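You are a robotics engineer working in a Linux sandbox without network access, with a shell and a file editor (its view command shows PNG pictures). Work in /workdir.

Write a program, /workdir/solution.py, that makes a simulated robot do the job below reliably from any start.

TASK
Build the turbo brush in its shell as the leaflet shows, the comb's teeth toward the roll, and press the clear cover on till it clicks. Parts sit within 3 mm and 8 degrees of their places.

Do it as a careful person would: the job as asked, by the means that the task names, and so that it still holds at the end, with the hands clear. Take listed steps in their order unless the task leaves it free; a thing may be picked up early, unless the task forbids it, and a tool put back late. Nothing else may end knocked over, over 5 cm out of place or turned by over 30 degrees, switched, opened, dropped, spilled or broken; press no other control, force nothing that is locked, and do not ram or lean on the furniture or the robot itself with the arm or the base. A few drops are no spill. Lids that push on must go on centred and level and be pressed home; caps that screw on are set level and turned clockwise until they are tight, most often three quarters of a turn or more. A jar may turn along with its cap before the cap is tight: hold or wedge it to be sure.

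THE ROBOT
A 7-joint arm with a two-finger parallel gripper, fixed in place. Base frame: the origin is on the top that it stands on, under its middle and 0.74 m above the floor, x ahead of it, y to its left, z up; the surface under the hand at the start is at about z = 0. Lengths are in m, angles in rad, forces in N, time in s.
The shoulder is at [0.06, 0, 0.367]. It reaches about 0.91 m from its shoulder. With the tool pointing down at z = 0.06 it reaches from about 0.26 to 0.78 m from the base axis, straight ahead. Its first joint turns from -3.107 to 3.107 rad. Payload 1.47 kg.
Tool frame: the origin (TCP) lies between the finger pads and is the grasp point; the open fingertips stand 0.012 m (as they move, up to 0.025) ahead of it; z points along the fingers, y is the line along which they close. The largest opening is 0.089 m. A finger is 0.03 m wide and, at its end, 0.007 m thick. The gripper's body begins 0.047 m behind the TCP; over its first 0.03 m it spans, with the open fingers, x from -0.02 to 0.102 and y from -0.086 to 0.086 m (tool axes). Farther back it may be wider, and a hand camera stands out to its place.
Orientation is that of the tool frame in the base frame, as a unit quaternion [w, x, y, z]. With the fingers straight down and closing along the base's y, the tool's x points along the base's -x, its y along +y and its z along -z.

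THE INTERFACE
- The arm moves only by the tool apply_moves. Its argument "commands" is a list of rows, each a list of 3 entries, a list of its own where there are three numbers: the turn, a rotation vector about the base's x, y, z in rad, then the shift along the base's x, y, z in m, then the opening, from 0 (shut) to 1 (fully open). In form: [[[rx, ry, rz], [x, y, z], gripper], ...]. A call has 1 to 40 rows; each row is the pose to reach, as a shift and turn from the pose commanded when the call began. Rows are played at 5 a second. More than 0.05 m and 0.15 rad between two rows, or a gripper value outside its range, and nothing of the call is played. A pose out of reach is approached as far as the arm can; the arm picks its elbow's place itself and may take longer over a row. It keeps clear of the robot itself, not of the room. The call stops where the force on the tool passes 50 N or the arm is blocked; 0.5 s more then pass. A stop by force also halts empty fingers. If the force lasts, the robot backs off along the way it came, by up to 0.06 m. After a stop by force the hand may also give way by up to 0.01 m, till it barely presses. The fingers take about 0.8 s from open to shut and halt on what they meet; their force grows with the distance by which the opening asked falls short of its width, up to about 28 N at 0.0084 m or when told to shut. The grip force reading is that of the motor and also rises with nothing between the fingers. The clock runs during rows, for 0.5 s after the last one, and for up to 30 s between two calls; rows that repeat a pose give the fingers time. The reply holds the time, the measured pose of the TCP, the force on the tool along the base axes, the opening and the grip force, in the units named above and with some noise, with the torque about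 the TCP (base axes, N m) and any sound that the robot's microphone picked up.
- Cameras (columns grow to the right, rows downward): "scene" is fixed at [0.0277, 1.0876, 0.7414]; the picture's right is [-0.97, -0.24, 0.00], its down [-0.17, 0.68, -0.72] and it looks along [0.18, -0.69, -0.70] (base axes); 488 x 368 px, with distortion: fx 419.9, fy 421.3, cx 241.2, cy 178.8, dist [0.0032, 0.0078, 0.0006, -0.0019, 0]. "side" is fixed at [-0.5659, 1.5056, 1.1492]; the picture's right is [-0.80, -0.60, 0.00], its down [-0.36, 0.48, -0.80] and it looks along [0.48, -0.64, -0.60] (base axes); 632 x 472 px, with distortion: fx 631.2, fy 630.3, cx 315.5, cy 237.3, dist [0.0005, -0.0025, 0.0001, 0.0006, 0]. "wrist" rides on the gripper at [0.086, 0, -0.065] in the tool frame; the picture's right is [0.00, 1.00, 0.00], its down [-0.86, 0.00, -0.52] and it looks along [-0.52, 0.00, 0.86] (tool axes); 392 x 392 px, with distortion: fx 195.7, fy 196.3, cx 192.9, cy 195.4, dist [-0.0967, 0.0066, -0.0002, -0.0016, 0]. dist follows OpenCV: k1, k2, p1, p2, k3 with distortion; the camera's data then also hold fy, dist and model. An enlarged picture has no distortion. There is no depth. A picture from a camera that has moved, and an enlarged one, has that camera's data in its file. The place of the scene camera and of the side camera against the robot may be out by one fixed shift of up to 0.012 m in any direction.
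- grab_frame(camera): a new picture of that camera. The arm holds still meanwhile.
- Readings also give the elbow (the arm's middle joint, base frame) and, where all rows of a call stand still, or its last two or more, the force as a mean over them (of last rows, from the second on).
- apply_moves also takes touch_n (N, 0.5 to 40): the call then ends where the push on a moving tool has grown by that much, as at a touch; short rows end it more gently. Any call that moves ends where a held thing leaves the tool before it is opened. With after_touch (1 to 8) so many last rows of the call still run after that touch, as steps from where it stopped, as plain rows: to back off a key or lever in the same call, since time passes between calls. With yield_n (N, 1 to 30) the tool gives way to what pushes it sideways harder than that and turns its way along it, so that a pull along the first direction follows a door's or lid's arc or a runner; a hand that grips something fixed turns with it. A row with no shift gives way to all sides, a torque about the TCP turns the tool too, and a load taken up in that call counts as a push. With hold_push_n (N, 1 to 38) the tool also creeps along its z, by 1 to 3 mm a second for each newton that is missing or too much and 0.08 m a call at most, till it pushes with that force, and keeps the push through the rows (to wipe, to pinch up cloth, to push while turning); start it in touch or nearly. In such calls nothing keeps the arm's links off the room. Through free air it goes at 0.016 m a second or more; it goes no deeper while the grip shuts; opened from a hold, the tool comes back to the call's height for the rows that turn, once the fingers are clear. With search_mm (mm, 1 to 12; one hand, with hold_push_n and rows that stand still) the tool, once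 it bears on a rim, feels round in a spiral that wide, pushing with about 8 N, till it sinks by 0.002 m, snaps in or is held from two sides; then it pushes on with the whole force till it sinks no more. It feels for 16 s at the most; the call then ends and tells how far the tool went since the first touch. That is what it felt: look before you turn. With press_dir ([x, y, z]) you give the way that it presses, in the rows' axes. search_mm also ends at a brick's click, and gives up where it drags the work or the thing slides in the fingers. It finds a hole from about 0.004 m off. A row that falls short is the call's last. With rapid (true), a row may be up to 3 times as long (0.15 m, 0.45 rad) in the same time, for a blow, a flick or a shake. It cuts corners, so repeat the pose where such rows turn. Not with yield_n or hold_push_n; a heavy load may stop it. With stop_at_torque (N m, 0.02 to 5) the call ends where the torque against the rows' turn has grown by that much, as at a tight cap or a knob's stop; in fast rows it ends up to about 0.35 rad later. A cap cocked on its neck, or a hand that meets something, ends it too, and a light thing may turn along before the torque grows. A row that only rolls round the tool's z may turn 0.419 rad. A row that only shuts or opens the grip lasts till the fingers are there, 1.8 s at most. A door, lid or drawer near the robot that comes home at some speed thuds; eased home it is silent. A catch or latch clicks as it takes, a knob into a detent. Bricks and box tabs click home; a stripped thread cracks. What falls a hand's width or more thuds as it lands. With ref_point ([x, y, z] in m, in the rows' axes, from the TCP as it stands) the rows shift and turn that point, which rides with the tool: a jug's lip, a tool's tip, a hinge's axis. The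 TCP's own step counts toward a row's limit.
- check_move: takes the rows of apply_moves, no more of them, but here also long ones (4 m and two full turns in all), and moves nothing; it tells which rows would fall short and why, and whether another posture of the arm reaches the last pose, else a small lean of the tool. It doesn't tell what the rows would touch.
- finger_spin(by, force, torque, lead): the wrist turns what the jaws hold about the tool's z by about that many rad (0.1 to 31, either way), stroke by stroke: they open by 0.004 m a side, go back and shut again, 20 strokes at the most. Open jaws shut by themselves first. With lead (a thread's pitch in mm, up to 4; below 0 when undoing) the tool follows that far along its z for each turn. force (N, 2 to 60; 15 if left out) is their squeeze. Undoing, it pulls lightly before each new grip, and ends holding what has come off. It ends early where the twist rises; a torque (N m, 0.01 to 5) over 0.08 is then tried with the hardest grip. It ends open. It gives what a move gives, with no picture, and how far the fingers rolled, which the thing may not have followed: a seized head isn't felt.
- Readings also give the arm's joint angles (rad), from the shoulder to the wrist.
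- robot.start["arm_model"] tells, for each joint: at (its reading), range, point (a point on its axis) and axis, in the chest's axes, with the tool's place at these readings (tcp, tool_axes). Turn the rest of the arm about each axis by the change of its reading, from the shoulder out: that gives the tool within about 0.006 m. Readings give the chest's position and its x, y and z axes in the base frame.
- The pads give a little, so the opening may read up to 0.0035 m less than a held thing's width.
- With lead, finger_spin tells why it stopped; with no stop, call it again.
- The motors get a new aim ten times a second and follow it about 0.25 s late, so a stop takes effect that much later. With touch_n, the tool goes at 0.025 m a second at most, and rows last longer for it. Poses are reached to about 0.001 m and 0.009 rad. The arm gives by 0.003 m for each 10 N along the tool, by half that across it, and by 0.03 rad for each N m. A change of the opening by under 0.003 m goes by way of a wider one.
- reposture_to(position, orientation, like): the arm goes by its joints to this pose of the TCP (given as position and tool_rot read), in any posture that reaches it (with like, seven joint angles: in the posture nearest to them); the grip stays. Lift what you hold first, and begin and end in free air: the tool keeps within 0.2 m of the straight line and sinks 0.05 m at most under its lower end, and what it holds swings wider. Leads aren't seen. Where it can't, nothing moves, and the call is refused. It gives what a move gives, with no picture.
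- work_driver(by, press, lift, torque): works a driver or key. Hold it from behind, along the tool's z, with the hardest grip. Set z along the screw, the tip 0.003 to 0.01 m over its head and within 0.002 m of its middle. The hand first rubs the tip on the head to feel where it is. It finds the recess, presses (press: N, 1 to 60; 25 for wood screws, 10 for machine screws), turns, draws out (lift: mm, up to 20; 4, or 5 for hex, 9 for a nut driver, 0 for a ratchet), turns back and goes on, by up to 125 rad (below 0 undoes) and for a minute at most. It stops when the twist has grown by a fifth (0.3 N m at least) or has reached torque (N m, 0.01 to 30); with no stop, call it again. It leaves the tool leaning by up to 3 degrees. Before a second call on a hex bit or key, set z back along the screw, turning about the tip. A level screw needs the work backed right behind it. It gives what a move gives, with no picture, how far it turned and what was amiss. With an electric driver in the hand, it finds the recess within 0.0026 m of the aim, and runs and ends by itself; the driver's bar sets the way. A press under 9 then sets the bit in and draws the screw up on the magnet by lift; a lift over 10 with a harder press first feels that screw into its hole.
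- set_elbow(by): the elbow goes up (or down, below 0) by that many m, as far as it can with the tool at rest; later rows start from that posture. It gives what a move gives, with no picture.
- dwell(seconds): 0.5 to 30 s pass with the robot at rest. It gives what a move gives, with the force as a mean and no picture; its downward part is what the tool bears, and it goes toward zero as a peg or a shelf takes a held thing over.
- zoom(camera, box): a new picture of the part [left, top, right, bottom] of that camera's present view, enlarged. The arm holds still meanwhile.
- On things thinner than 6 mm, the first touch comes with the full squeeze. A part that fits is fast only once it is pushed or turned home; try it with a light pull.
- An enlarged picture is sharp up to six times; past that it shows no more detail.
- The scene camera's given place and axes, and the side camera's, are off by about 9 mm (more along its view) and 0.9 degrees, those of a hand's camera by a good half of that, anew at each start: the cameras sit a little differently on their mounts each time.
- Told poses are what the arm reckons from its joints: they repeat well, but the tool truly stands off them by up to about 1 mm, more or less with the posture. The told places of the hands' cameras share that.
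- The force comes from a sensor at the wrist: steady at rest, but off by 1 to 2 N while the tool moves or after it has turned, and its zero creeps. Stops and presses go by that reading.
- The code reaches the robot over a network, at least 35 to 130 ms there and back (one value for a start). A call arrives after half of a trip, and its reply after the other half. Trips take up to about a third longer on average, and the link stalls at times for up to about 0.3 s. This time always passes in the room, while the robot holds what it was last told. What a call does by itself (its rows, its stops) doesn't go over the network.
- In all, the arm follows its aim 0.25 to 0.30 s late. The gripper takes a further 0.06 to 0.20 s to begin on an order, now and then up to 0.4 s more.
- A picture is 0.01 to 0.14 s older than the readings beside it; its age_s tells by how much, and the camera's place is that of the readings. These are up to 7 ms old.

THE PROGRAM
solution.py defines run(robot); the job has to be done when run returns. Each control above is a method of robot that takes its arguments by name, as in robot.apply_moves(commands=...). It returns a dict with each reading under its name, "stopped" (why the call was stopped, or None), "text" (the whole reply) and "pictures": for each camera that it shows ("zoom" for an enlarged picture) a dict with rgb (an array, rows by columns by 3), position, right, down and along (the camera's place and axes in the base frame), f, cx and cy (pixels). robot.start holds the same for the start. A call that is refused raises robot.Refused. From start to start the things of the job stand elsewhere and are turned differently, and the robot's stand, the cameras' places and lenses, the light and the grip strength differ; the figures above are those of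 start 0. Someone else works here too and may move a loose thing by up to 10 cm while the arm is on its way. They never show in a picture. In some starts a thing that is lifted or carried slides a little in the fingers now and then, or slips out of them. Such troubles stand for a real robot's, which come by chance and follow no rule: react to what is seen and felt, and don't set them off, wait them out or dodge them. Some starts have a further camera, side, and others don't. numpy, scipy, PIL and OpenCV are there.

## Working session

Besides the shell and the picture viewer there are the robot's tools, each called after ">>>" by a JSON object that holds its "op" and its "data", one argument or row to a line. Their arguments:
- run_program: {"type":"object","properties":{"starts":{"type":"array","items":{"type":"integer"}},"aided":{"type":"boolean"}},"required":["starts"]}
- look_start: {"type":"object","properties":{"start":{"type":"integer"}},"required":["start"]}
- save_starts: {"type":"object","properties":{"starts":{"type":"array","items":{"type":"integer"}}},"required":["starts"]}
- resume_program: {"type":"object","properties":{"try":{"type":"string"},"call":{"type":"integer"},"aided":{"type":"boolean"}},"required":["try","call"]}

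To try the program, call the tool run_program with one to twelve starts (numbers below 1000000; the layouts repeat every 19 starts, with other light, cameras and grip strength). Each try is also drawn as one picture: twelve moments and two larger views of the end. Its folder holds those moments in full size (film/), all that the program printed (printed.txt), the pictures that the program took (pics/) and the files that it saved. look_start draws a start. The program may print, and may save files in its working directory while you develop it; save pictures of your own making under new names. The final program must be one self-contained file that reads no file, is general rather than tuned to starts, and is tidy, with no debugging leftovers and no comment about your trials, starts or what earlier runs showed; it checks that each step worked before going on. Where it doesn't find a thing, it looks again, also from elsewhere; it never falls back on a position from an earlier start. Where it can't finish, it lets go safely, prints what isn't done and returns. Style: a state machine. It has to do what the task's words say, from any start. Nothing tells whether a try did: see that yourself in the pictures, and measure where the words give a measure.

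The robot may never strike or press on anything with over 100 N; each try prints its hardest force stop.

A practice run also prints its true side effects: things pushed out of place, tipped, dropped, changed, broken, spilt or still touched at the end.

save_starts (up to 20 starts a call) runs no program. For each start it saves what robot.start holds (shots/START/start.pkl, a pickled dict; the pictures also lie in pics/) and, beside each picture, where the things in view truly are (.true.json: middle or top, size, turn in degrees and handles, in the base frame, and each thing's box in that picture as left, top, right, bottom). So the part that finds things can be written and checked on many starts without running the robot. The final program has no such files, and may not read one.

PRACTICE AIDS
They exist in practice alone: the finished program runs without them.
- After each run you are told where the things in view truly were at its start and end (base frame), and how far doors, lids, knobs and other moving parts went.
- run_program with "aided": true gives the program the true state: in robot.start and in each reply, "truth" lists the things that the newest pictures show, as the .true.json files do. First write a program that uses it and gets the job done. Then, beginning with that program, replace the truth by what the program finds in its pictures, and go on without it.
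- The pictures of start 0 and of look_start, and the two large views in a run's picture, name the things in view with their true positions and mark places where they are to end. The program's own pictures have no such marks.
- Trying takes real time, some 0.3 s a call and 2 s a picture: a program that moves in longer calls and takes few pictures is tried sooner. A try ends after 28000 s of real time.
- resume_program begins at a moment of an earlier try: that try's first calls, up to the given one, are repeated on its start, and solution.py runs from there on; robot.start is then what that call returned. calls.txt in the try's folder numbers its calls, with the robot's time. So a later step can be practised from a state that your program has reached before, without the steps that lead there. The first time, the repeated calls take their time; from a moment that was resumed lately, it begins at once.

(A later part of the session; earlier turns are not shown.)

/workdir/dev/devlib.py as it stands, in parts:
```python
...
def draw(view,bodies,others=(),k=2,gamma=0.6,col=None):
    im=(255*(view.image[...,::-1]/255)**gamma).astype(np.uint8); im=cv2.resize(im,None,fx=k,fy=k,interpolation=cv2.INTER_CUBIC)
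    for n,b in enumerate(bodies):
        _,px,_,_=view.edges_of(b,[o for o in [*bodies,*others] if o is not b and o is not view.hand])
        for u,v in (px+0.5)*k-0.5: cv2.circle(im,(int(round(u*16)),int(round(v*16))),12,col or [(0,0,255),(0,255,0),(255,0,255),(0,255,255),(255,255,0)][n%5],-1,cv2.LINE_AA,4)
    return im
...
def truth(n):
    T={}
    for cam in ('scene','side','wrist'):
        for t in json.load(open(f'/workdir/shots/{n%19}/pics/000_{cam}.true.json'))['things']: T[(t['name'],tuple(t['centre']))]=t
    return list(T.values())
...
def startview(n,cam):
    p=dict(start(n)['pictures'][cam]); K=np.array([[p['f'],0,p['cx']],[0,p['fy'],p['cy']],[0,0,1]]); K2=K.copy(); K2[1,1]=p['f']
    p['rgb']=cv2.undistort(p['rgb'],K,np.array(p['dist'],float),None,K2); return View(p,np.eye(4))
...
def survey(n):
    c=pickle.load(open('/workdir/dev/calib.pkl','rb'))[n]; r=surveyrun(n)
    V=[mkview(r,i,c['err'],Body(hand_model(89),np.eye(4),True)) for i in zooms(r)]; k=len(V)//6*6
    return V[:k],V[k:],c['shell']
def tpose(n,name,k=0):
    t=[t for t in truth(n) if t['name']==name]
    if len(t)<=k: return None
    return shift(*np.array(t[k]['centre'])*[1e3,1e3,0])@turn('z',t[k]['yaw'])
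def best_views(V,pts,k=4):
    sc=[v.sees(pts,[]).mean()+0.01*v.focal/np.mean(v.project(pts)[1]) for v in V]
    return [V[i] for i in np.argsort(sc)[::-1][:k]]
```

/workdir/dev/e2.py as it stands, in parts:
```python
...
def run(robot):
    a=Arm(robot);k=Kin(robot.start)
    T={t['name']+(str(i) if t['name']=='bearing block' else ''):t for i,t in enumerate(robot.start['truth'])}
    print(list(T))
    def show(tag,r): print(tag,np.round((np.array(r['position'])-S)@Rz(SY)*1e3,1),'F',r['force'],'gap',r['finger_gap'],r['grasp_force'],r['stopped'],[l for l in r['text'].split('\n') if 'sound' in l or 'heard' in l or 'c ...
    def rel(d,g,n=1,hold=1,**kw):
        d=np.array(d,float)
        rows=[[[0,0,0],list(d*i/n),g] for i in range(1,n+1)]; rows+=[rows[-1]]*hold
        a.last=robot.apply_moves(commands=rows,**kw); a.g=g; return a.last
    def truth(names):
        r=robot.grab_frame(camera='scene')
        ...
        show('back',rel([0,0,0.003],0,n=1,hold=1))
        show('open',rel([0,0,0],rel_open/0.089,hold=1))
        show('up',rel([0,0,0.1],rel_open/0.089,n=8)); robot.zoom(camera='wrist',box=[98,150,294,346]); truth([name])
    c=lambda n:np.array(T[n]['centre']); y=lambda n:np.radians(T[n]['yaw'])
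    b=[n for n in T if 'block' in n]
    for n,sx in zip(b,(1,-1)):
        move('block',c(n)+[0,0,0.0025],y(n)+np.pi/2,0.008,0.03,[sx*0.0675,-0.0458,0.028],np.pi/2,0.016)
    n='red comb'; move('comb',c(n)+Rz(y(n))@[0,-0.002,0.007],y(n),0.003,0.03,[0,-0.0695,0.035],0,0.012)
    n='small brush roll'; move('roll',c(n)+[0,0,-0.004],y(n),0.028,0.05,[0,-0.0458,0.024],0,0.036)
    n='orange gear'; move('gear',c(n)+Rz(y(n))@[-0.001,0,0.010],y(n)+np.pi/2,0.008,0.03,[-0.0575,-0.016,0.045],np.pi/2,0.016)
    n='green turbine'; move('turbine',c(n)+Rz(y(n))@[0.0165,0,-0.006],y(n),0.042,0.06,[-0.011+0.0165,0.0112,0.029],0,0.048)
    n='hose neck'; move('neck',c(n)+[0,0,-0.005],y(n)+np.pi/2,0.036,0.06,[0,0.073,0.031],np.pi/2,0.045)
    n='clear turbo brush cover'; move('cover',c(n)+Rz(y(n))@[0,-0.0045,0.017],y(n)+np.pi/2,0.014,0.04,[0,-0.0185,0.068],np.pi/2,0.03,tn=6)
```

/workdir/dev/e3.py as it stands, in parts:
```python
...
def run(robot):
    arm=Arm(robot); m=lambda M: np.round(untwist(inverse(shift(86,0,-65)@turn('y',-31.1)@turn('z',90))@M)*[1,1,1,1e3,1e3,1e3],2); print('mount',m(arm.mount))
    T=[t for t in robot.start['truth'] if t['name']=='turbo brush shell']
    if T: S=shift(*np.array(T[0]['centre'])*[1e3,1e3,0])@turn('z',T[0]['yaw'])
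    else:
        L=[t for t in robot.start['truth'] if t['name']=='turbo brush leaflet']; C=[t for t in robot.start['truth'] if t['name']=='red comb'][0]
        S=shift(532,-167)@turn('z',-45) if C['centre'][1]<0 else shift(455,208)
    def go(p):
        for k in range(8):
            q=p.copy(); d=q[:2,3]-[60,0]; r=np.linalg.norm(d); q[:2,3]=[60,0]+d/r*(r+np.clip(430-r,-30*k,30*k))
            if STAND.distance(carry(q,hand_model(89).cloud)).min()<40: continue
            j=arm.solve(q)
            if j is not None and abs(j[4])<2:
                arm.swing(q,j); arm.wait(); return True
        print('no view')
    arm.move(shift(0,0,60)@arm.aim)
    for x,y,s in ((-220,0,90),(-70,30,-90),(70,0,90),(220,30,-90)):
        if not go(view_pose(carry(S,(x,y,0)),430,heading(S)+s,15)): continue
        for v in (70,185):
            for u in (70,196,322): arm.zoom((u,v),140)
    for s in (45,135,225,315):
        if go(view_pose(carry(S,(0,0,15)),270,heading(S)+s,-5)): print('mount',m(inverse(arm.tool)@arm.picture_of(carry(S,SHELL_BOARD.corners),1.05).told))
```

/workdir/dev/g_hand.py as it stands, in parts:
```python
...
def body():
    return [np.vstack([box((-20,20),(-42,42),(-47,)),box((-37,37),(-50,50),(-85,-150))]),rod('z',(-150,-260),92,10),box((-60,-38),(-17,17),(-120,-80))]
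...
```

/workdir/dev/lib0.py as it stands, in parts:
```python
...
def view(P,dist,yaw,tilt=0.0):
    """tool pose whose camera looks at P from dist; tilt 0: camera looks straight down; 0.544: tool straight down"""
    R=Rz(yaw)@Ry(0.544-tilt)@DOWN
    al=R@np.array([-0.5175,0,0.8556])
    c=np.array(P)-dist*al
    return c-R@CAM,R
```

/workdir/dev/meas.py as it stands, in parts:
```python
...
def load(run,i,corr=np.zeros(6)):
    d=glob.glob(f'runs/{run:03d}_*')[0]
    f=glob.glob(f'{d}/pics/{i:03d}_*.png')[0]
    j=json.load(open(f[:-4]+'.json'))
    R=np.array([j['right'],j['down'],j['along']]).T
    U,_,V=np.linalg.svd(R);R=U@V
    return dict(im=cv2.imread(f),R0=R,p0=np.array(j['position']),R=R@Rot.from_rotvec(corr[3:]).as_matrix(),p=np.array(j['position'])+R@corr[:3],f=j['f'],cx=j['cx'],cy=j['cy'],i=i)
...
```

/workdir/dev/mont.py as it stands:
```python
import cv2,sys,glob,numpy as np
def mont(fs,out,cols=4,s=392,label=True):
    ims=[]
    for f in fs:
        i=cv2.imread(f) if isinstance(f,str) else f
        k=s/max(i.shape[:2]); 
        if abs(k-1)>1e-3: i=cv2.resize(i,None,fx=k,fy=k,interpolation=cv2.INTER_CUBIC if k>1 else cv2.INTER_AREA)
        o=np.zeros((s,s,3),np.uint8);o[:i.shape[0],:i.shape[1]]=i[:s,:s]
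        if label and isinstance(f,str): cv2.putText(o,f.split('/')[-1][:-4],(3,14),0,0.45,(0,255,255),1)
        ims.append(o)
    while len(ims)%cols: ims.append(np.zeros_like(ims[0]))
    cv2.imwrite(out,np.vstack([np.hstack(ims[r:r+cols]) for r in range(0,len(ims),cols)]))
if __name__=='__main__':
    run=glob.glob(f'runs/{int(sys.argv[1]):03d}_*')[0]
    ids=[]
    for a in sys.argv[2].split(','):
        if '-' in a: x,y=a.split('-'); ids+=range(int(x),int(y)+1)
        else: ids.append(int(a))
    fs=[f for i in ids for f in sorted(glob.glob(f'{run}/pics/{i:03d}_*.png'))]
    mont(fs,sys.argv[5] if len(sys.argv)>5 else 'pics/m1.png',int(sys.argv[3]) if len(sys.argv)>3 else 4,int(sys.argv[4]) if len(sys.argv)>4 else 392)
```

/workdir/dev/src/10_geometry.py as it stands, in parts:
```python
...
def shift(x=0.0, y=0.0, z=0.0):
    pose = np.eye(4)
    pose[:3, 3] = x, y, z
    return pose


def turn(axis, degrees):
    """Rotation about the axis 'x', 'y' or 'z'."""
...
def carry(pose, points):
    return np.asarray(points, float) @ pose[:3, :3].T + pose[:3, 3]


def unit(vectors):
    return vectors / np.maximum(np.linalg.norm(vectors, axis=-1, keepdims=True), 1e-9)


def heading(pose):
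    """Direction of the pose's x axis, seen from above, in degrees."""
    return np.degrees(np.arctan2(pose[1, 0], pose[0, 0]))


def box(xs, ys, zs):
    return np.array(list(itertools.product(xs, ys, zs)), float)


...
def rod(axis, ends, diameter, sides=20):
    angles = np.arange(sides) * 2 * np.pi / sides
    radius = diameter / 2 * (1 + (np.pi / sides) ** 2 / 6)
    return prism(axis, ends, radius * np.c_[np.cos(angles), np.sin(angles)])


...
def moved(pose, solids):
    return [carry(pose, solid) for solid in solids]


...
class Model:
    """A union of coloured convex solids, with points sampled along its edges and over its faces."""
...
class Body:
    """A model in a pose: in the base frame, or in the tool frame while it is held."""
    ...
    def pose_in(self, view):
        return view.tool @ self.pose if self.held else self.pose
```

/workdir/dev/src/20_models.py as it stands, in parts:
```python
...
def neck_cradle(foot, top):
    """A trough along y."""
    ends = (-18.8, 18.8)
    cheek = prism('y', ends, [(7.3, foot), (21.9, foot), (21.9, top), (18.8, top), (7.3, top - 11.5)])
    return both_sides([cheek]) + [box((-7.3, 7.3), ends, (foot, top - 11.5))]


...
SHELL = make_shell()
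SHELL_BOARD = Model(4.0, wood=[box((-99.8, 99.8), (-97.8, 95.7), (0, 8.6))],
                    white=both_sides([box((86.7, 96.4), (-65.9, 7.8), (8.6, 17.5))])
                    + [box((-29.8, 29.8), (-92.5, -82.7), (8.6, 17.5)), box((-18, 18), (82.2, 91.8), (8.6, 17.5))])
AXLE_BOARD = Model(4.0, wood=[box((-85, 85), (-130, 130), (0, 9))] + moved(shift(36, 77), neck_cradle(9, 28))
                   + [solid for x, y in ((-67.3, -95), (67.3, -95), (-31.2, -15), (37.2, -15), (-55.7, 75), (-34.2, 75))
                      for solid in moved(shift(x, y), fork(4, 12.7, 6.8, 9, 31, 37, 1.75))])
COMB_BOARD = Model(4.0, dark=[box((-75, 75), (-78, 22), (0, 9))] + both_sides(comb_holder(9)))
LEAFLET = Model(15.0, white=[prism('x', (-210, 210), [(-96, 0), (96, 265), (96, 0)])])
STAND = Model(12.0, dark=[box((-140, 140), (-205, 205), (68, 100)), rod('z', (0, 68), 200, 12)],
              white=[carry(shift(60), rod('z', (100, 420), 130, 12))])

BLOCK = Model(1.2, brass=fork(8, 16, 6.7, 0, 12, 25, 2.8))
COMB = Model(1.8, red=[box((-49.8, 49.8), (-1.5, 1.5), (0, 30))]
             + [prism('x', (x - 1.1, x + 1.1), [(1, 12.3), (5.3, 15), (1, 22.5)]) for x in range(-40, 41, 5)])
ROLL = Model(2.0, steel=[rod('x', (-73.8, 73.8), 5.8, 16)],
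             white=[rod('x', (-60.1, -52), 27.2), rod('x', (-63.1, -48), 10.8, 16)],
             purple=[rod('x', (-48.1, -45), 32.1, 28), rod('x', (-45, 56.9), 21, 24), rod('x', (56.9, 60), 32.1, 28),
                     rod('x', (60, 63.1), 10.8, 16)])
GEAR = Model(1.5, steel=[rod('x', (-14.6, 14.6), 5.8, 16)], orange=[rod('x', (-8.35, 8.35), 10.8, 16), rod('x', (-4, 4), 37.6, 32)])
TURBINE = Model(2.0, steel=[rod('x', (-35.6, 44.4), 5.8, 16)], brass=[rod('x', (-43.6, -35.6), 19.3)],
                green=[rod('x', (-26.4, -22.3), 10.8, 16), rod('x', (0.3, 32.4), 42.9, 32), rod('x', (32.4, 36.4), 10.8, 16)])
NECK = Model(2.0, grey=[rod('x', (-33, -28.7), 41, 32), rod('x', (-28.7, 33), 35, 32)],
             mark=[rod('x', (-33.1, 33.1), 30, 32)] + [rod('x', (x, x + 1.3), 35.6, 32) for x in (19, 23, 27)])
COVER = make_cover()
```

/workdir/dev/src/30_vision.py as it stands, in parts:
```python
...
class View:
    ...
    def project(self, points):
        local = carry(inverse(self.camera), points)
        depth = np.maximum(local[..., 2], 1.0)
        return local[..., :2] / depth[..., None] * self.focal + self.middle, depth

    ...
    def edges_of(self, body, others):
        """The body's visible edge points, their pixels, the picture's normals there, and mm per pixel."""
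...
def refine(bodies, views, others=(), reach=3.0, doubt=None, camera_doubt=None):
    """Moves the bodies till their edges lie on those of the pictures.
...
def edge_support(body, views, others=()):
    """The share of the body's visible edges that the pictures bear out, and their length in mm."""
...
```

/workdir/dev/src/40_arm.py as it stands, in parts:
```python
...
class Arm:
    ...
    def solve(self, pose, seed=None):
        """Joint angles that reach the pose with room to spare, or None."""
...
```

View /workdir/pics/v1.png

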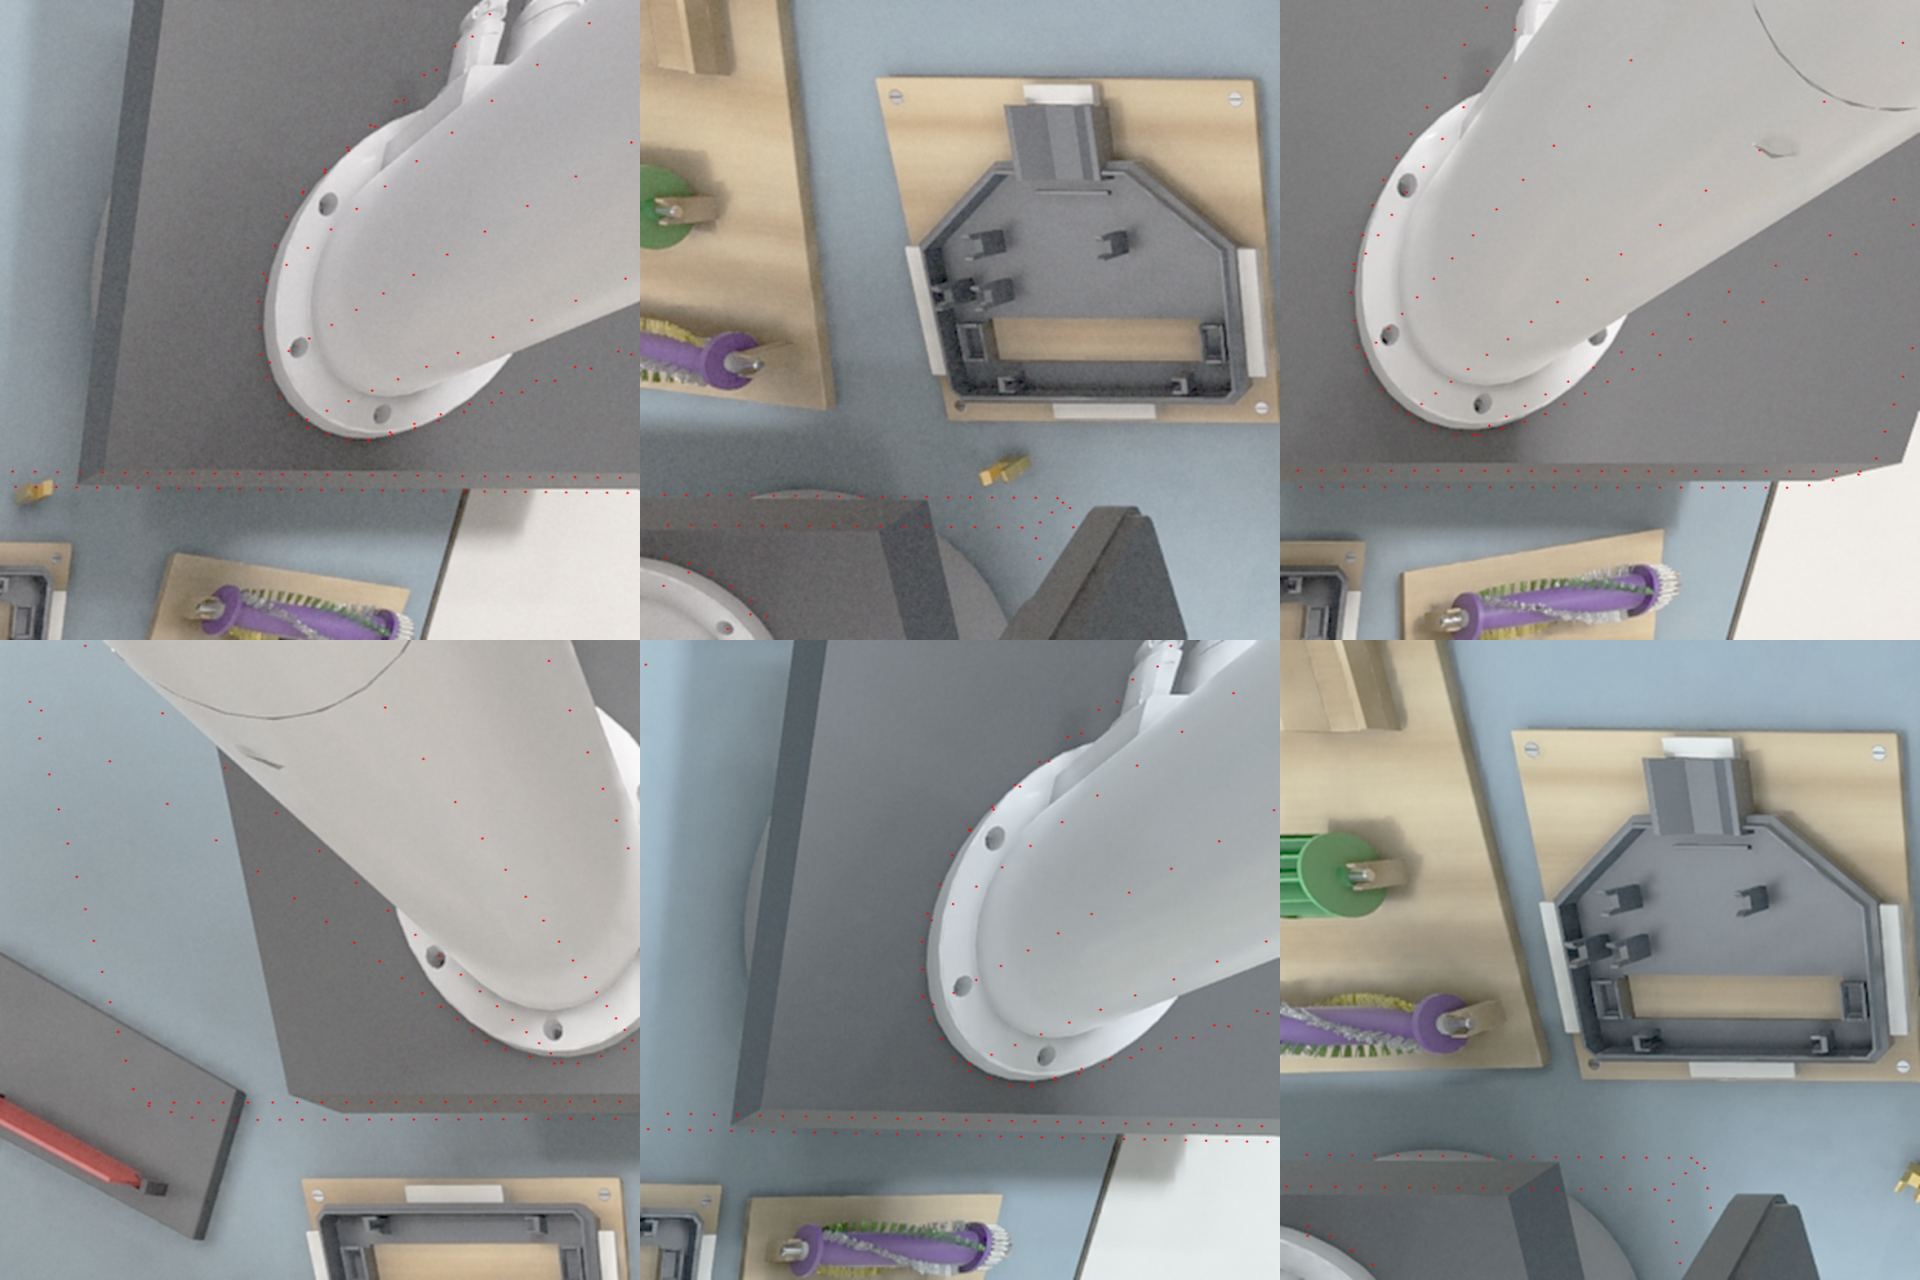

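View /workdir/pics/v2.png

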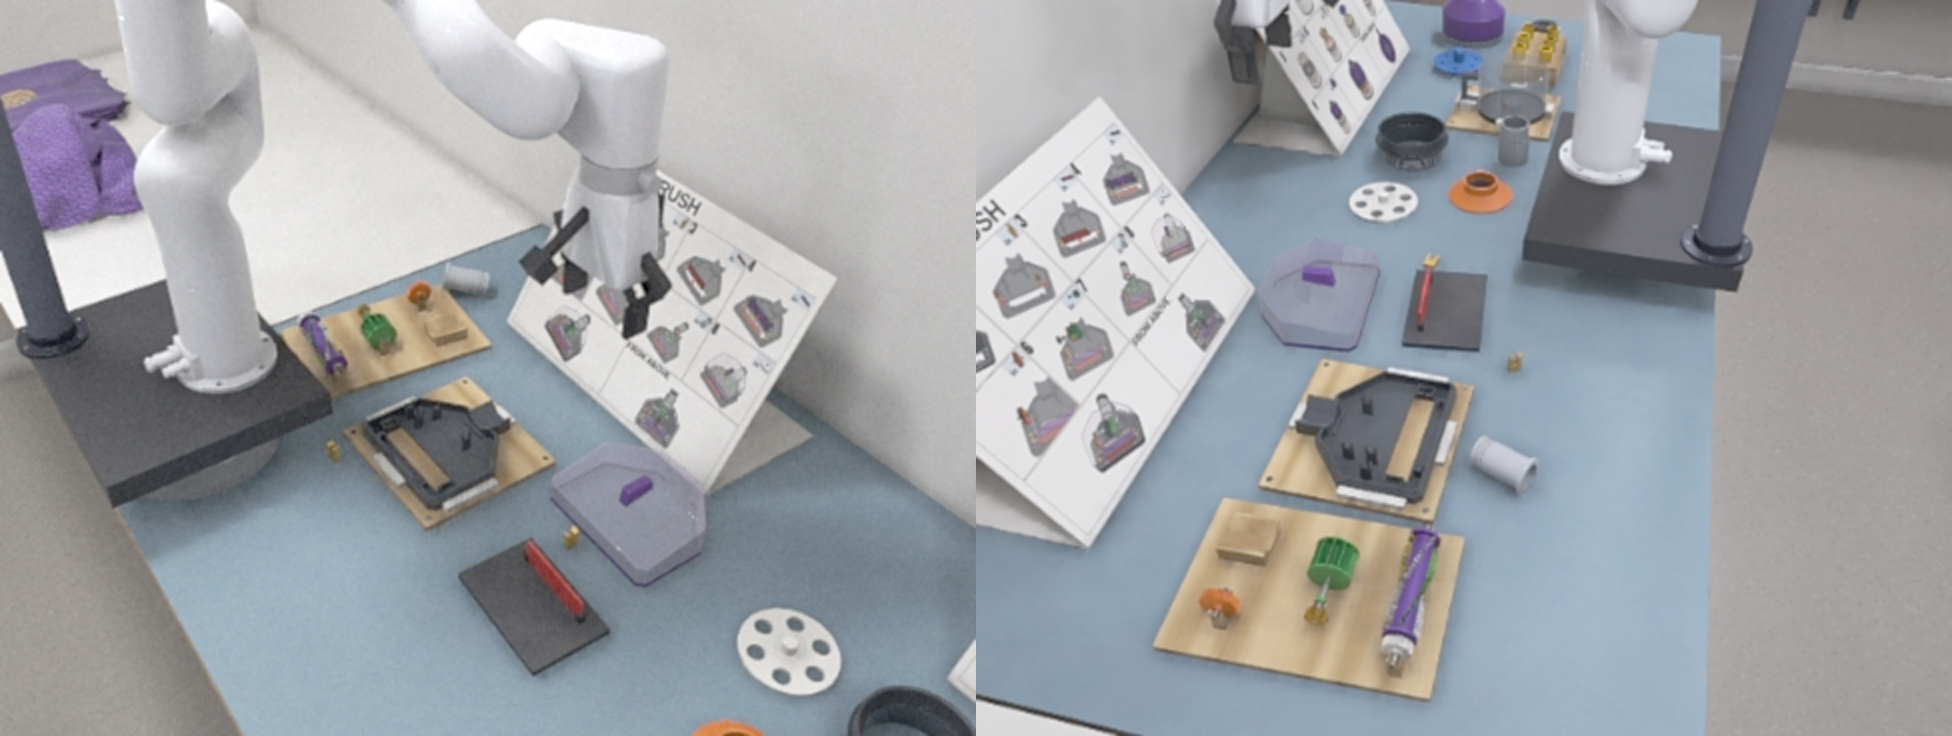

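```bash
cd /workdir/dev; cat > v2.py <<'E'
from devlib import *
def tri(obs):
    A=np.zeros((3,3));b=np.zeros(3)
    for v,px in obs:
        c=v.camera; d=unit(c[:3,:3]@np.r_[(np.array(px)-v.middle)/v.focal,1]); M=np.eye(3)-np.outer(d,d); A+=M;b+=M@c[:3,3]
    return np.linalg.solve(A,b)
def stand(x1,y0,y1,z0,z1,r,h): return dict(dark=[box((-140,x1),(y0,y1),(z0,z1)),rod('z',(0,h),2*r,32)],white=[carry(shift(60), rod('z', (100, 420), 100, 12))])
P=dict(x1=140,y0=-122,y1=205,z0=70,z1=100,r=120,h=10)
ims=[]
sets=[]
for n in (12,5,15,6,17):
    V,C,S=survey(n); m=Model(6,**stand(**P))
    vs=best_views(V+C,m.cloud[m.cloud[:,2]<110],5); sets.append((np.eye(4),False,vs,[]))
import devlib
for y0 in range(-130,-110,2):
    m=Model(6,**stand(**{**P,'y0':y0})); print(y0,np.mean([edge_support(Body(m,np.eye(4)),s[2])[0] for s in sets]).round(3),end='; ')
print()
for k,rg in (('x1',range(134,146)),('y1',range(196,214,2)),('z0',range(62,78,2)),('z1',range(94,106,2)),('r',range(100,136,3)),('h',range(4,70,6))):
    sc=[np.mean([edge_support(Body(Model(6,**stand(**{**P,k:x})),np.eye(4)),s[2])[0] for s in sets]).round(3) for x in rg]; P[k]=rg[int(np.argmax(sc))]; print(k,P[k],list(map(float,sc)))
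b=Body(Model(6,**stand(**P)),np.eye(4))
for s in sets[:3]:
    for v in s[2][:3]: ims.append(draw(v,[b],gamma=.45))
mont(ims,'/workdir/pics/v1.png',3,520)
E
python v2.py
```

```text
-130 0.191; -128 0.153; -126 0.15; -124 0.142; -122 0.142; -120 0.14; -118 0.139; -116 0.152; -114 0.142; -112 0.138; 
x1 138 [0.103, 0.113, 0.149, 0.207, 0.234, 0.191, 0.142, 0.117, 0.112, 0.117, 0.137, 0.156]
y1 212 [0.232, 0.233, 0.234, 0.233, 0.235, 0.235, 0.235, 0.237, 0.238]
z0 68 [0.187, 0.198, 0.223, 0.241, 0.238, 0.208, 0.183, 0.169]
z1 102 [0.191, 0.197, 0.214, 0.241, 0.264, 0.26]
r 109 [0.277, 0.282, 0.279, 0.305, 0.284, 0.282, 0.278, 0.261, 0.26, 0.243, 0.232, 0.227]
h 40 [0.301, 0.305, 0.304, 0.302, 0.303, 0.304, 0.306, 0.306, 0.306, 0.306, 0.306]
```

View /workdir/pics/v1.png

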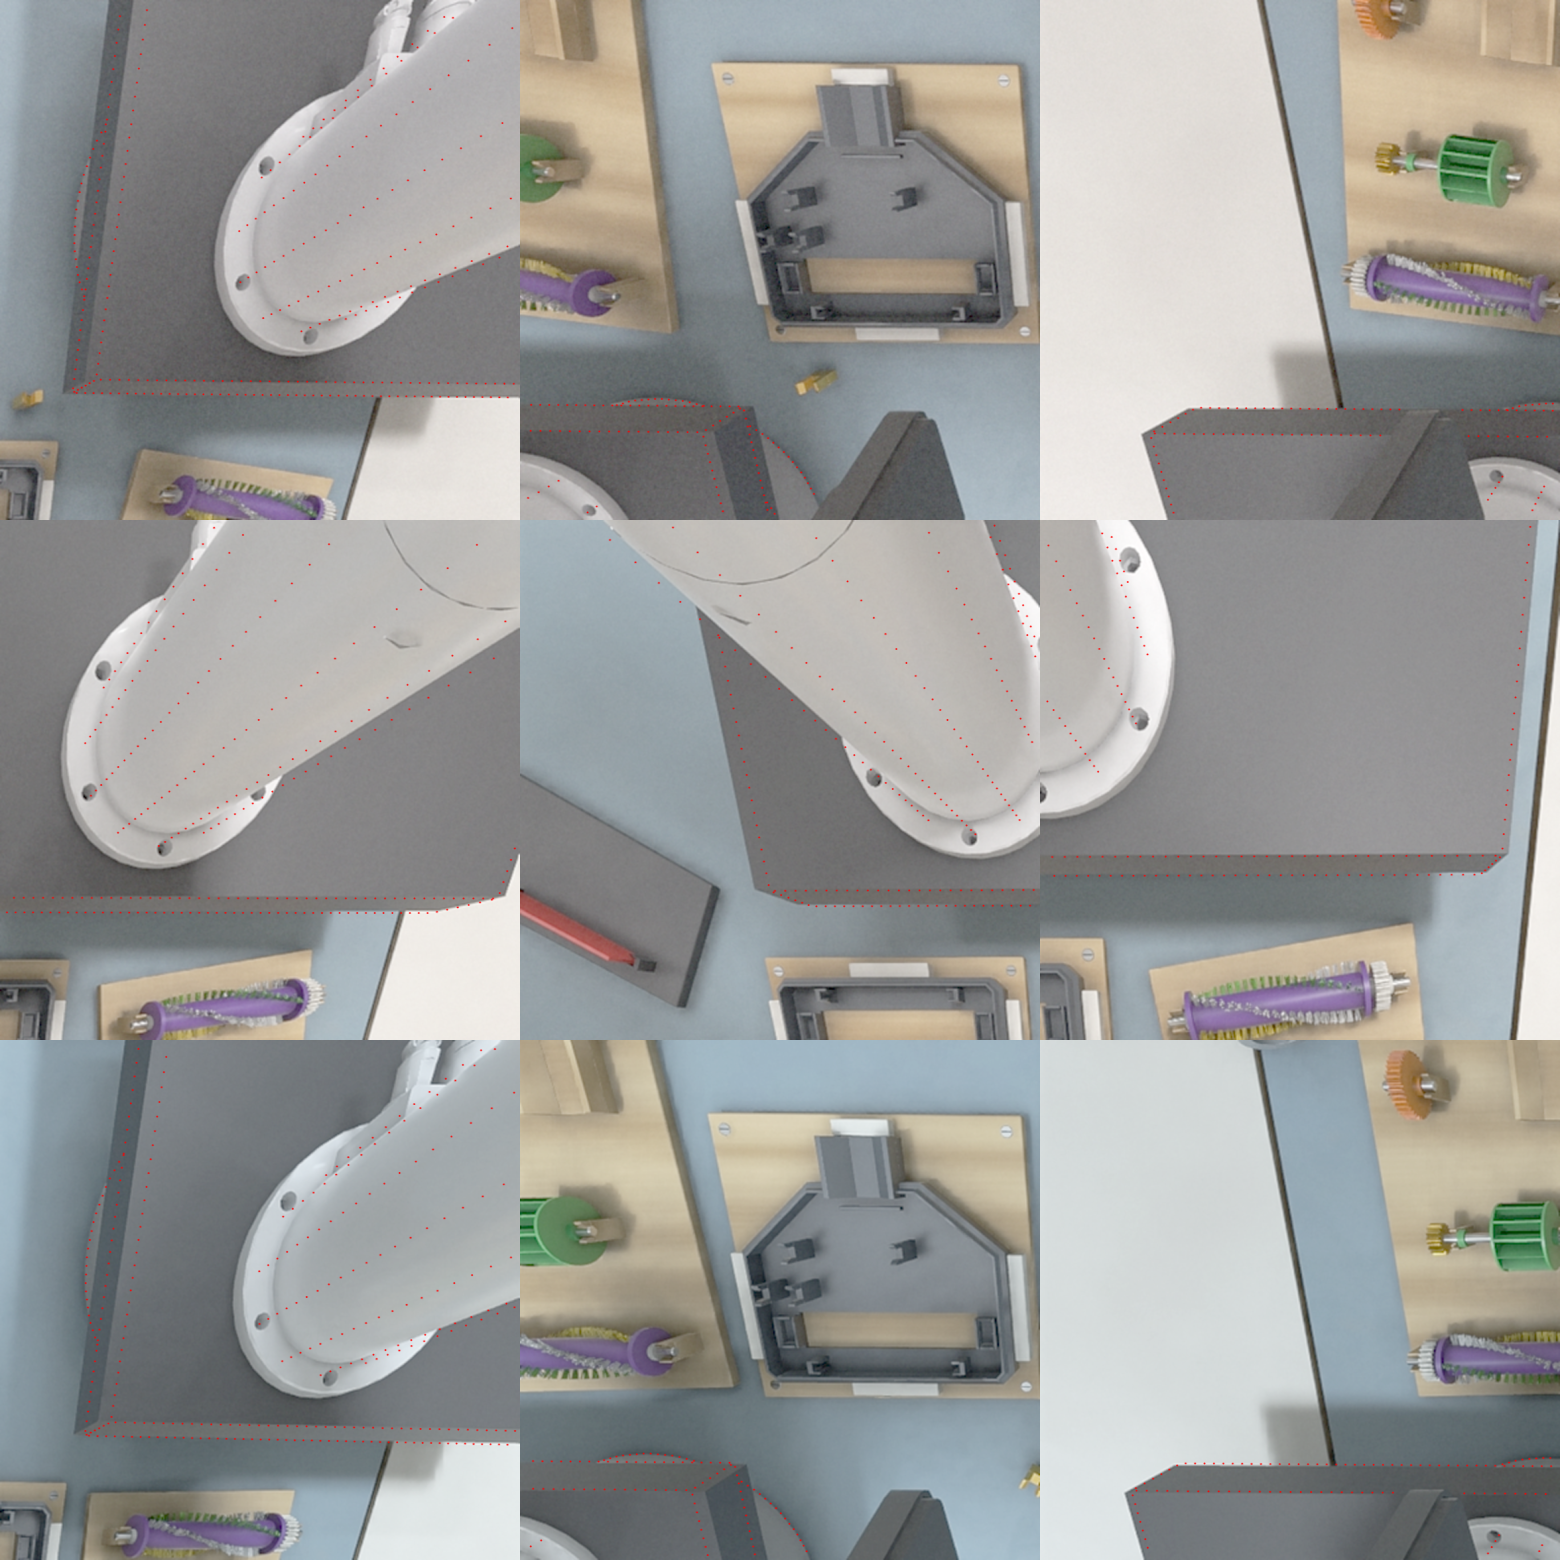

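```bash
cd /workdir/dev; python - <<'E'
s=open('src/20_models.py').read()
old=s[s.index("STAND = Model"):s.index("BLOCK = Model")]
new='''STAND = Model(8.0, dark=[box((-140, 139), (-130, 216), (68, 103)), rod('z', (0, 68), 220),
                         carry(shift(-85, 160), rod('z', (103, 600), 70, 8))],
              white=moved(shift(60), [rod('z', (103, 116), 130), rod('z', (116, 240), 104), rod('z', (240, 430), 190)]))

'''
s=s.replace(old,new)
s=s.replace("moved(shift(36, 77), neck_cradle(9, 28))","moved(shift(36, 81), neck_cradle(9, 28))")
open('src/20_models.py','w').write(s)
E
cat > v2.py <<'E'
from devlib import *
ims=[]
for n in (12,16,7):
    V,C,S=survey(n); b=Body(LEAFLET,tpose(n,'turbo brush leaflet'))
    for v in best_views(V+C,carry(b.pose,b.model.edges[:,0]),2): ims.append(draw(v,[b]))
    ims.append(draw(startview(n,'scene'),[b,Body(STAND,np.eye(4))]))
mont(ims,'/workdir/pics/v1.png',3,560)
E
python v2.py
```

```text
(no output)
```

View /workdir/pics/v1.png

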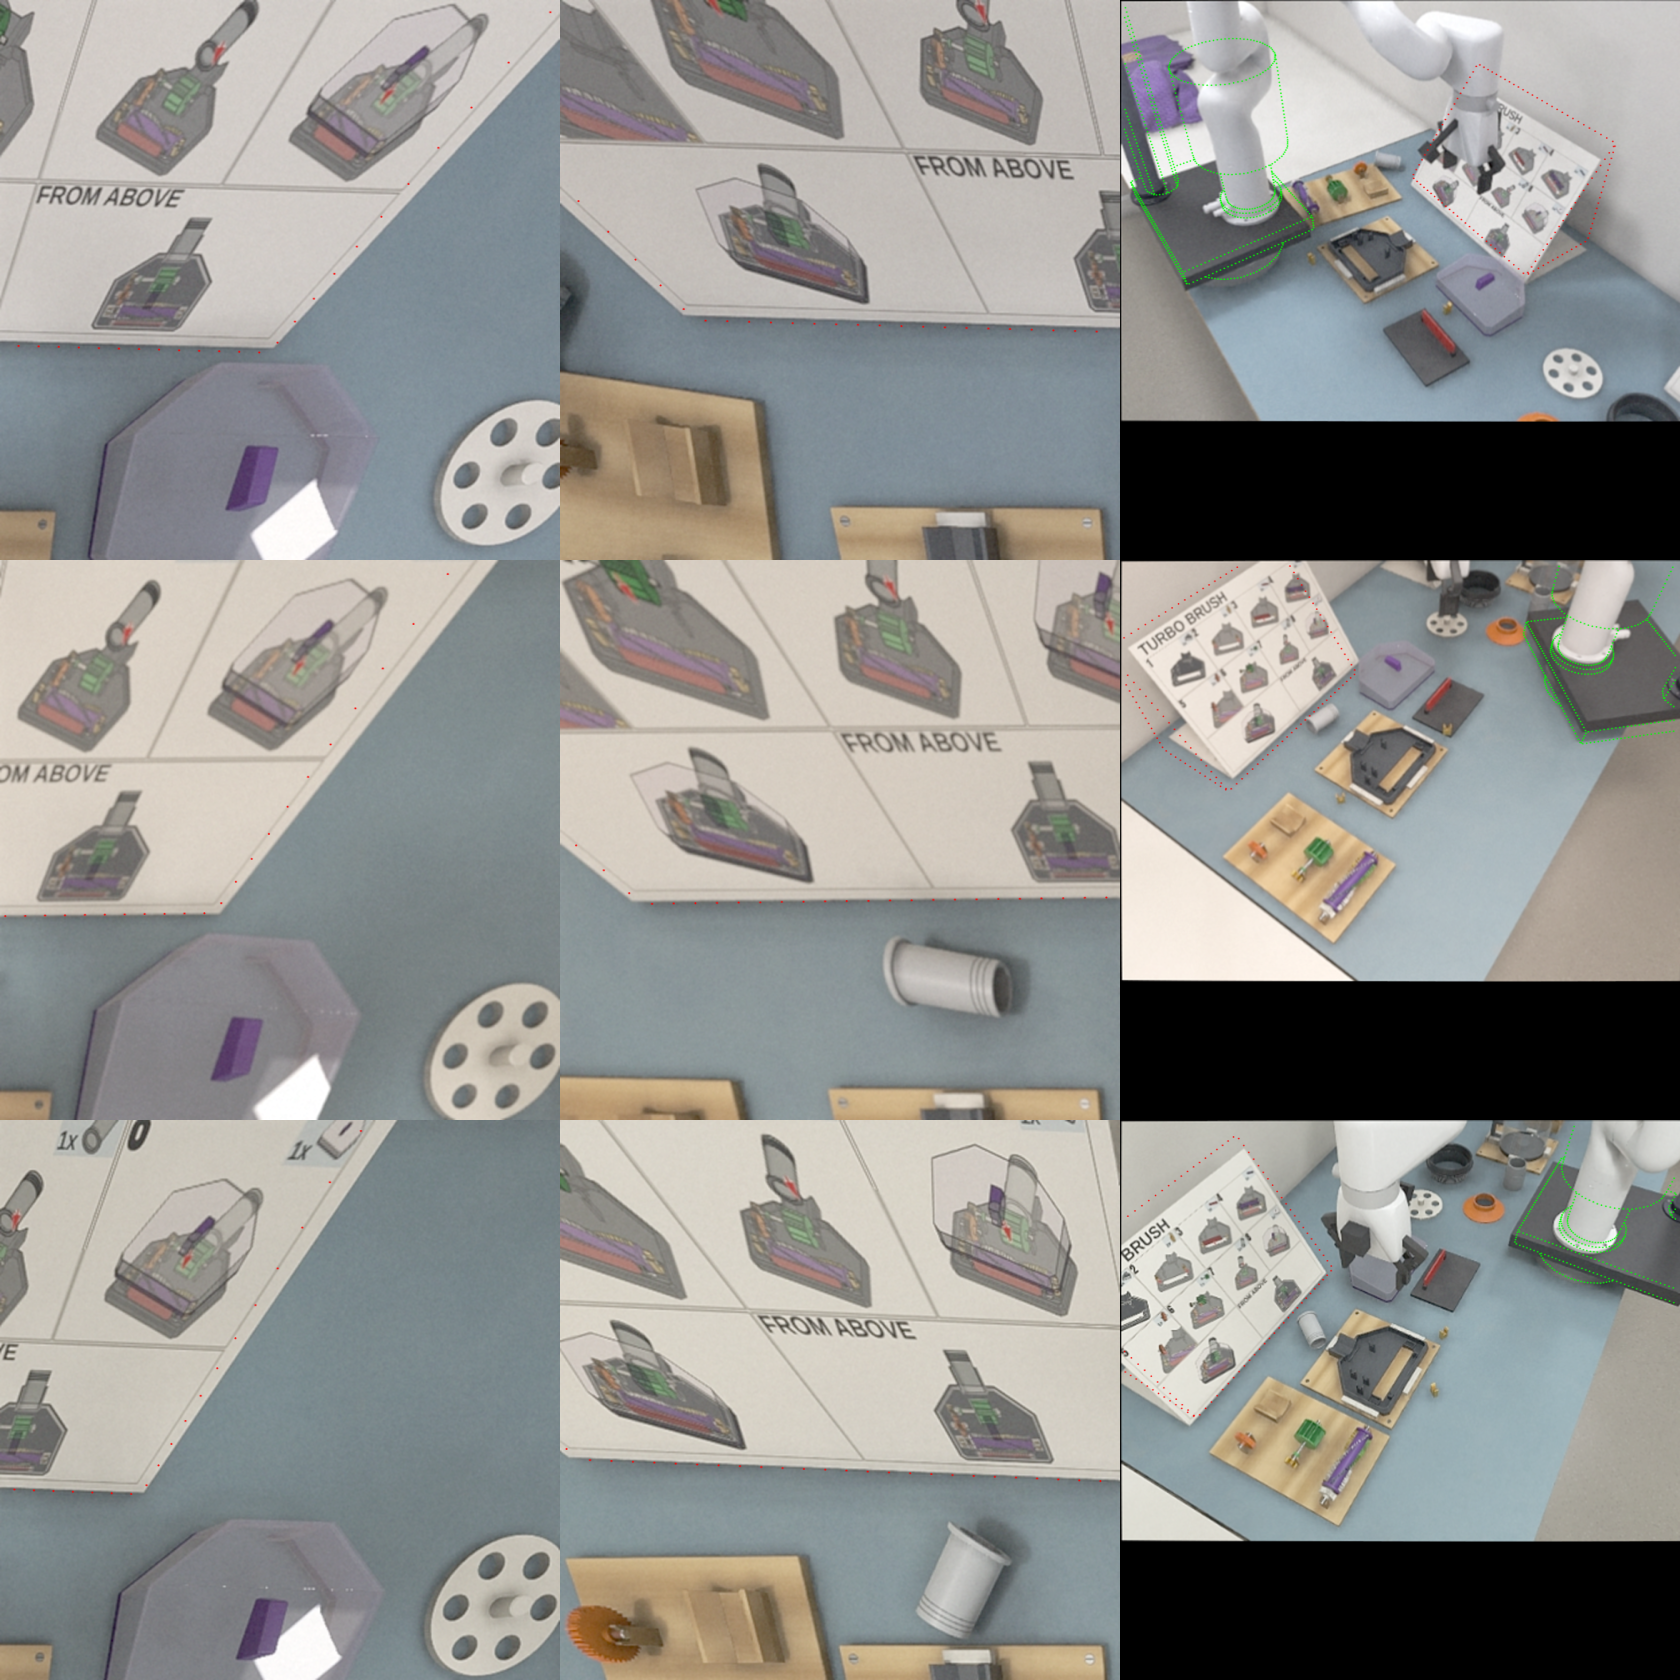

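```bash
cd /workdir/dev; cat > t_truth.py <<'E'
# refined true poses of all things in the survey pictures
from devlib import *
out={}
def rest(t,model,extra=np.eye(4)):
    return shift(*np.array(t['centre'])*1e3)@turn('z',t['yaw'])@extra@shift(*-model.centre)
for n in range(19):
    V,C,S=survey(n); A=V+C; T=truth(n); B={'shell':Body(SHELL,S),'board':Body(SHELL_BOARD,S),'stand':Body(STAND,np.eye(4))}
    k=0; opts={}
    for t in T:
        nm=t['name']
        if nm=='red comb': opts['comb']=[Body(COMB,rest(t,COMB))]
        if nm=='bearing block':
            z=t['centre'][2]*1e3; k+=1
            ex=[turn('y',90),turn('y',-90),turn('z',90)@turn('y',90),turn('z',90)@turn('y',-90)] if z<6 else [turn('x',90),turn('x',-90)] if z<10 else [np.eye(4)]
            opts[f'block{k}']=[Body(BLOCK,rest(t,BLOCK,e)) for e in ex]
        if nm=='small brush roll': opts['roll']=[Body(ROLL,rest(t,ROLL))]
        if nm=='green turbine': opts['turbine']=[Body(TURBINE,rest(t,TURBINE))]
        if nm=='orange gear': opts['gear']=[Body(GEAR,rest(t,GEAR))]
        if nm=='hose neck': opts['neck']=[Body(NECK,rest(t,NECK,turn('z',s)@turn('y',3))) for s in (90,-90)]
        if nm=='clear turbo brush cover': opts['cover']=[Body(COVER,rest(t,COVER))]
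    line=f'{n}: '
    for nm,bs in opts.items():
        sc=[]
        for b in bs:
            vs=best_views(A,carry(b.pose,b.model.cloud[::7]),5)
            refine([b],vs,[B['stand']],reach=3,doubt=[(3,3,3,10,10,10)]); sc.append(edge_support(b,vs,[B['stand']])[0])
        B[nm]=bs[int(np.argmax(sc))]; line+=f'{nm} {max(sc):.2f} '
    flat=lambda p: shift(*p[:2,3])@turn('z',heading(p))
    if 'comb' in B: B['comb board']=Body(COMB_BOARD,flat(B['comb'].pose))
    if 'roll' in B: B['axle board']=Body(AXLE_BOARD,flat(B['roll'].pose)@shift(0,95))
    L=tpose(n,'turbo brush leaflet')
    if L is None:
        c=[Body(LEAFLET,S@shift(x,y)) for x in range(-70,71,10) for y in (310,320,330)]
        L=max(c,key=lambda b:edge_support(b,V)[0]).pose
    B['leaflet']=Body(LEAFLET,L)
    for nm in ('comb board','axle board','leaflet'):
        if nm in B:
            b=B[nm]; o=[x for x in B.values() if x is not b]
            refine([b],A,o,reach=8,doubt=[(5,5,.02,.02,.02,3)]); line+=f'{nm} {edge_support(b,A,o)[0]:.2f} '
    print(line,flush=True); out[n]={k:b.pose for k,b in B.items()}
pickle.dump(out,open('poses.pkl','wb'))
E
time python t_truth.py
```

```text
0: comb 0.81 block1 0.83 block2 0.37 roll 0.75 turbine 0.69 gear 0.75 neck 0.77 cover 0.56 comb board 0.75 axle board 0.63 leaflet 0.65 
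1: comb 0.77 block1 0.78 block2 0.35 roll 0.74 turbine 0.68 gear 0.70 neck 0.67 cover 0.52 comb board 0.69 axle board 0.62 leaflet 0.63 
2: comb 0.72 block1 0.75 block2 0.82 roll 0.67 turbine 0.65 gear 0.68 neck 0.66 cover 0.50 comb board 0.64 axle board 0.61 leaflet 0.66 
3: comb 0.77 block1 0.84 block2 0.72 roll 0.71 turbine 0.66 gear 0.68 neck 0.78 cover 0.58 comb board 0.62 axle board 0.61 leaflet 0.85 
4: comb 0.72 block1 0.66 block2 0.75 roll 0.70 turbine 0.69 gear 0.76 neck 0.71 cover 0.54 comb board 0.69 axle board 0.58 leaflet 0.46 
5: comb 0.65 block1 0.78 block2 0.77 roll 0.73 turbine 0.69 gear 0.70 neck 0.71 cover 0.54 comb board 0.71 axle board 0.58 leaflet 0.68 
6: comb 0.77 block1 0.83 block2 0.84 roll 0.77 turbine 0.71 gear 0.78 neck 0.77 cover 0.62 comb board 0.77 axle board 0.63 leaflet 0.62 
7: comb 0.72 block1 0.85 block2 0.82 roll 0.75 turbine 0.67 gear 0.71 neck 0.73 cover 0.54 comb board 0.77 axle board 0.63 leaflet 0.50 
8: comb 0.69 block1 0.84 block2 0.73 roll 0.73 turbine 0.70 gear 0.72 neck 0.73 cover 0.54 comb board 0.72 axle board 0.63 leaflet 0.75 
9: comb 0.76 block1 0.77 block2 0.77 roll 0.74 turbine 0.70 gear 0.72 neck 0.74 cover 0.59 comb board 0.81 axle board 0.59 leaflet 0.69 
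10: comb 0.77 block1 0.80 block2 0.84 roll 0.70 turbine 0.73 gear 0.74 neck 0.76 cover 0.57 comb board 0.75 axle board 0.61 leaflet 0.63 
11: comb 0.77 block1 0.70 block2 0.78 roll 0.68 turbine 0.63 gear 0.65 neck 0.68 cover 0.52 comb board 0.73 axle board 0.59 leaflet 0.65 
12: comb 0.65 block1 0.77 block2 0.67 roll 0.69 turbine 0.67 gear 0.75 neck 0.71 cover 0.49 comb board 0.66 axle board 0.58 leaflet 0.67 
13: comb 0.71 block1 0.80 block2 0.80 roll 0.72 turbine 0.66 gear 0.72 neck 0.72 cover 0.53 comb board 0.70 axle board 0.62 leaflet 0.85 
14: comb 0.78 block1 0.85 block2 0.82 roll 0.67 turbine 0.64 gear 0.69 neck 0.71 cover 0.55 comb board 0.76 axle board 0.60 leaflet 0.63 
15: comb 0.73 block1 0.73 block2 0.82 roll 0.73 turbine 0.71 gear 0.75 neck 0.66 cover 0.52 comb board 0.71 axle board 0.60 leaflet 0.50 
16: comb 0.66 block1 0.76 block2 0.80 roll 0.68 turbine 0.69 gear 0.74 neck 0.67 cover 0.54 comb board 0.69 axle board 0.62 leaflet 0.61 
17: comb 0.63 block1 0.69 block2 0.78 roll 0.72 turbine 0.70 gear 0.68 neck 0.59 cover 0.55 comb board 0.63 axle board 0.57 leaflet 0.57 
18: comb 0.73 block1 0.77 block2 0.76 roll 0.72 turbine 0.65 gear 0.63 neck 0.46 cover 0.54 comb board 0.69 axle board 0.59 leaflet 0.60 
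real	0m36.396s
user	0m36.410s
sys	0m0.355s
```

```bash
cd /workdir/dev; cat >> devlib.py <<'E'
MODELS={'shell':SHELL,'board':SHELL_BOARD,'stand':STAND,'comb':COMB,'block1':BLOCK,'block2':BLOCK,'roll':ROLL,'turbine':TURBINE,'gear':GEAR,'neck':NECK,'cover':COVER,'comb board':COMB_BOARD,'axle board':AXLE_BOARD,'leaflet':LEAFLET}
def world(n): return {k:Body(MODELS[k],p) for k,p in pickle.load(open('/workdir/dev/poses.pkl','rb'))[n].items()}
def crop(view,body,others=(),size=300,pad=1.3,dots=True):
    px=view.project(carry(body.pose_in(view),body.model.corners))[0]; c=(px.min(0)+px.max(0))/2; h=np.ptp(px,axis=0).max()*pad/2+4; k=size/(2*h)
    M=np.array([[k,0,-k*(c[0]-h)],[0,k,-k*(c[1]-h)]]); im=cv2.warpAffine((255*(view.image[...,::-1]/255)**.7).astype(np.uint8),M,(size,size),flags=cv2.INTER_CUBIC)
    if dots:
        for u,v in view.edges_of(body,list(others))[1]@M[:,:2].T+M[:,2]: cv2.circle(im,(int(u*16),int(v*16)),12,(0,0,255),-1,cv2.LINE_AA,4)
    return im
E
cat > v2.py <<'E'
from devlib import *
ims=[]
for n,k in ((0,'block2'),(1,'block2'),(18,'neck'),(17,'neck')):
    V,C,S=survey(n); b=world(n)[k]; print([t for t in truth(n) if t['name'].endswith(k[:4] if k=='neck' else 'block')])
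    for v in best_views(V+C,carry(b.pose,b.model.cloud),4): ims.append(crop(v,b,pad=2))
mont(ims,'/workdir/pics/v1.png',4,300)
E
python v2.py
```

```text
[{'name': 'bearing block', 'centre': [0.119, 0.349, 0.013], 'size': [0.008, 0.016, 0.025], 'yaw': 123.0, 'tilt': 0, 'foot_top_z': [0.0, 0.025]}, {'name': 'bearing block', 'centre': [0.273, 0.167, 0.004], 'size': [0.008, 0.016, 0.025], 'yaw': 48.0, 'tilt': 90, 'foot_top_z': [0.0, 0.008], 'box': [144, 10, 162, 25]}]
[{'name': 'bearing block', 'centre': [0.297, -0.09, 0.022], 'size': [0.008, 0.016, 0.025], 'yaw': -148.0, 'tilt': 0, 'foot_top_z': [0.009, 0.034], 'box': [147, 6, 164, 26]}, {'name': 'bearing block', 'centre': [0.505, 0.026, 0.004], 'size': [0.008, 0.016, 0.025], 'yaw': 10.0, 'tilt': 90, 'foot_top_z': [0.0, 0.008], 'box': [223, 157, 239, 173]}]
[{'name': 'hose neck', 'centre': [0.166, 0.337, 0.019], 'size': [0.041, 0.066, 0.041], 'yaw': 104.0, 'tilt': 99, 'foot_top_z': [-0.006, 0.044], 'box': [331, -24, 343, -16]}]
[{'name': 'hose neck', 'centre': [0.436, 0.259, 0.019], 'size': [0.041, 0.066, 0.041], 'yaw': -3.0, 'tilt': 5, 'foot_top_z': [-0.004, 0.042], 'box': [393, 93, 421, 123]}]
```

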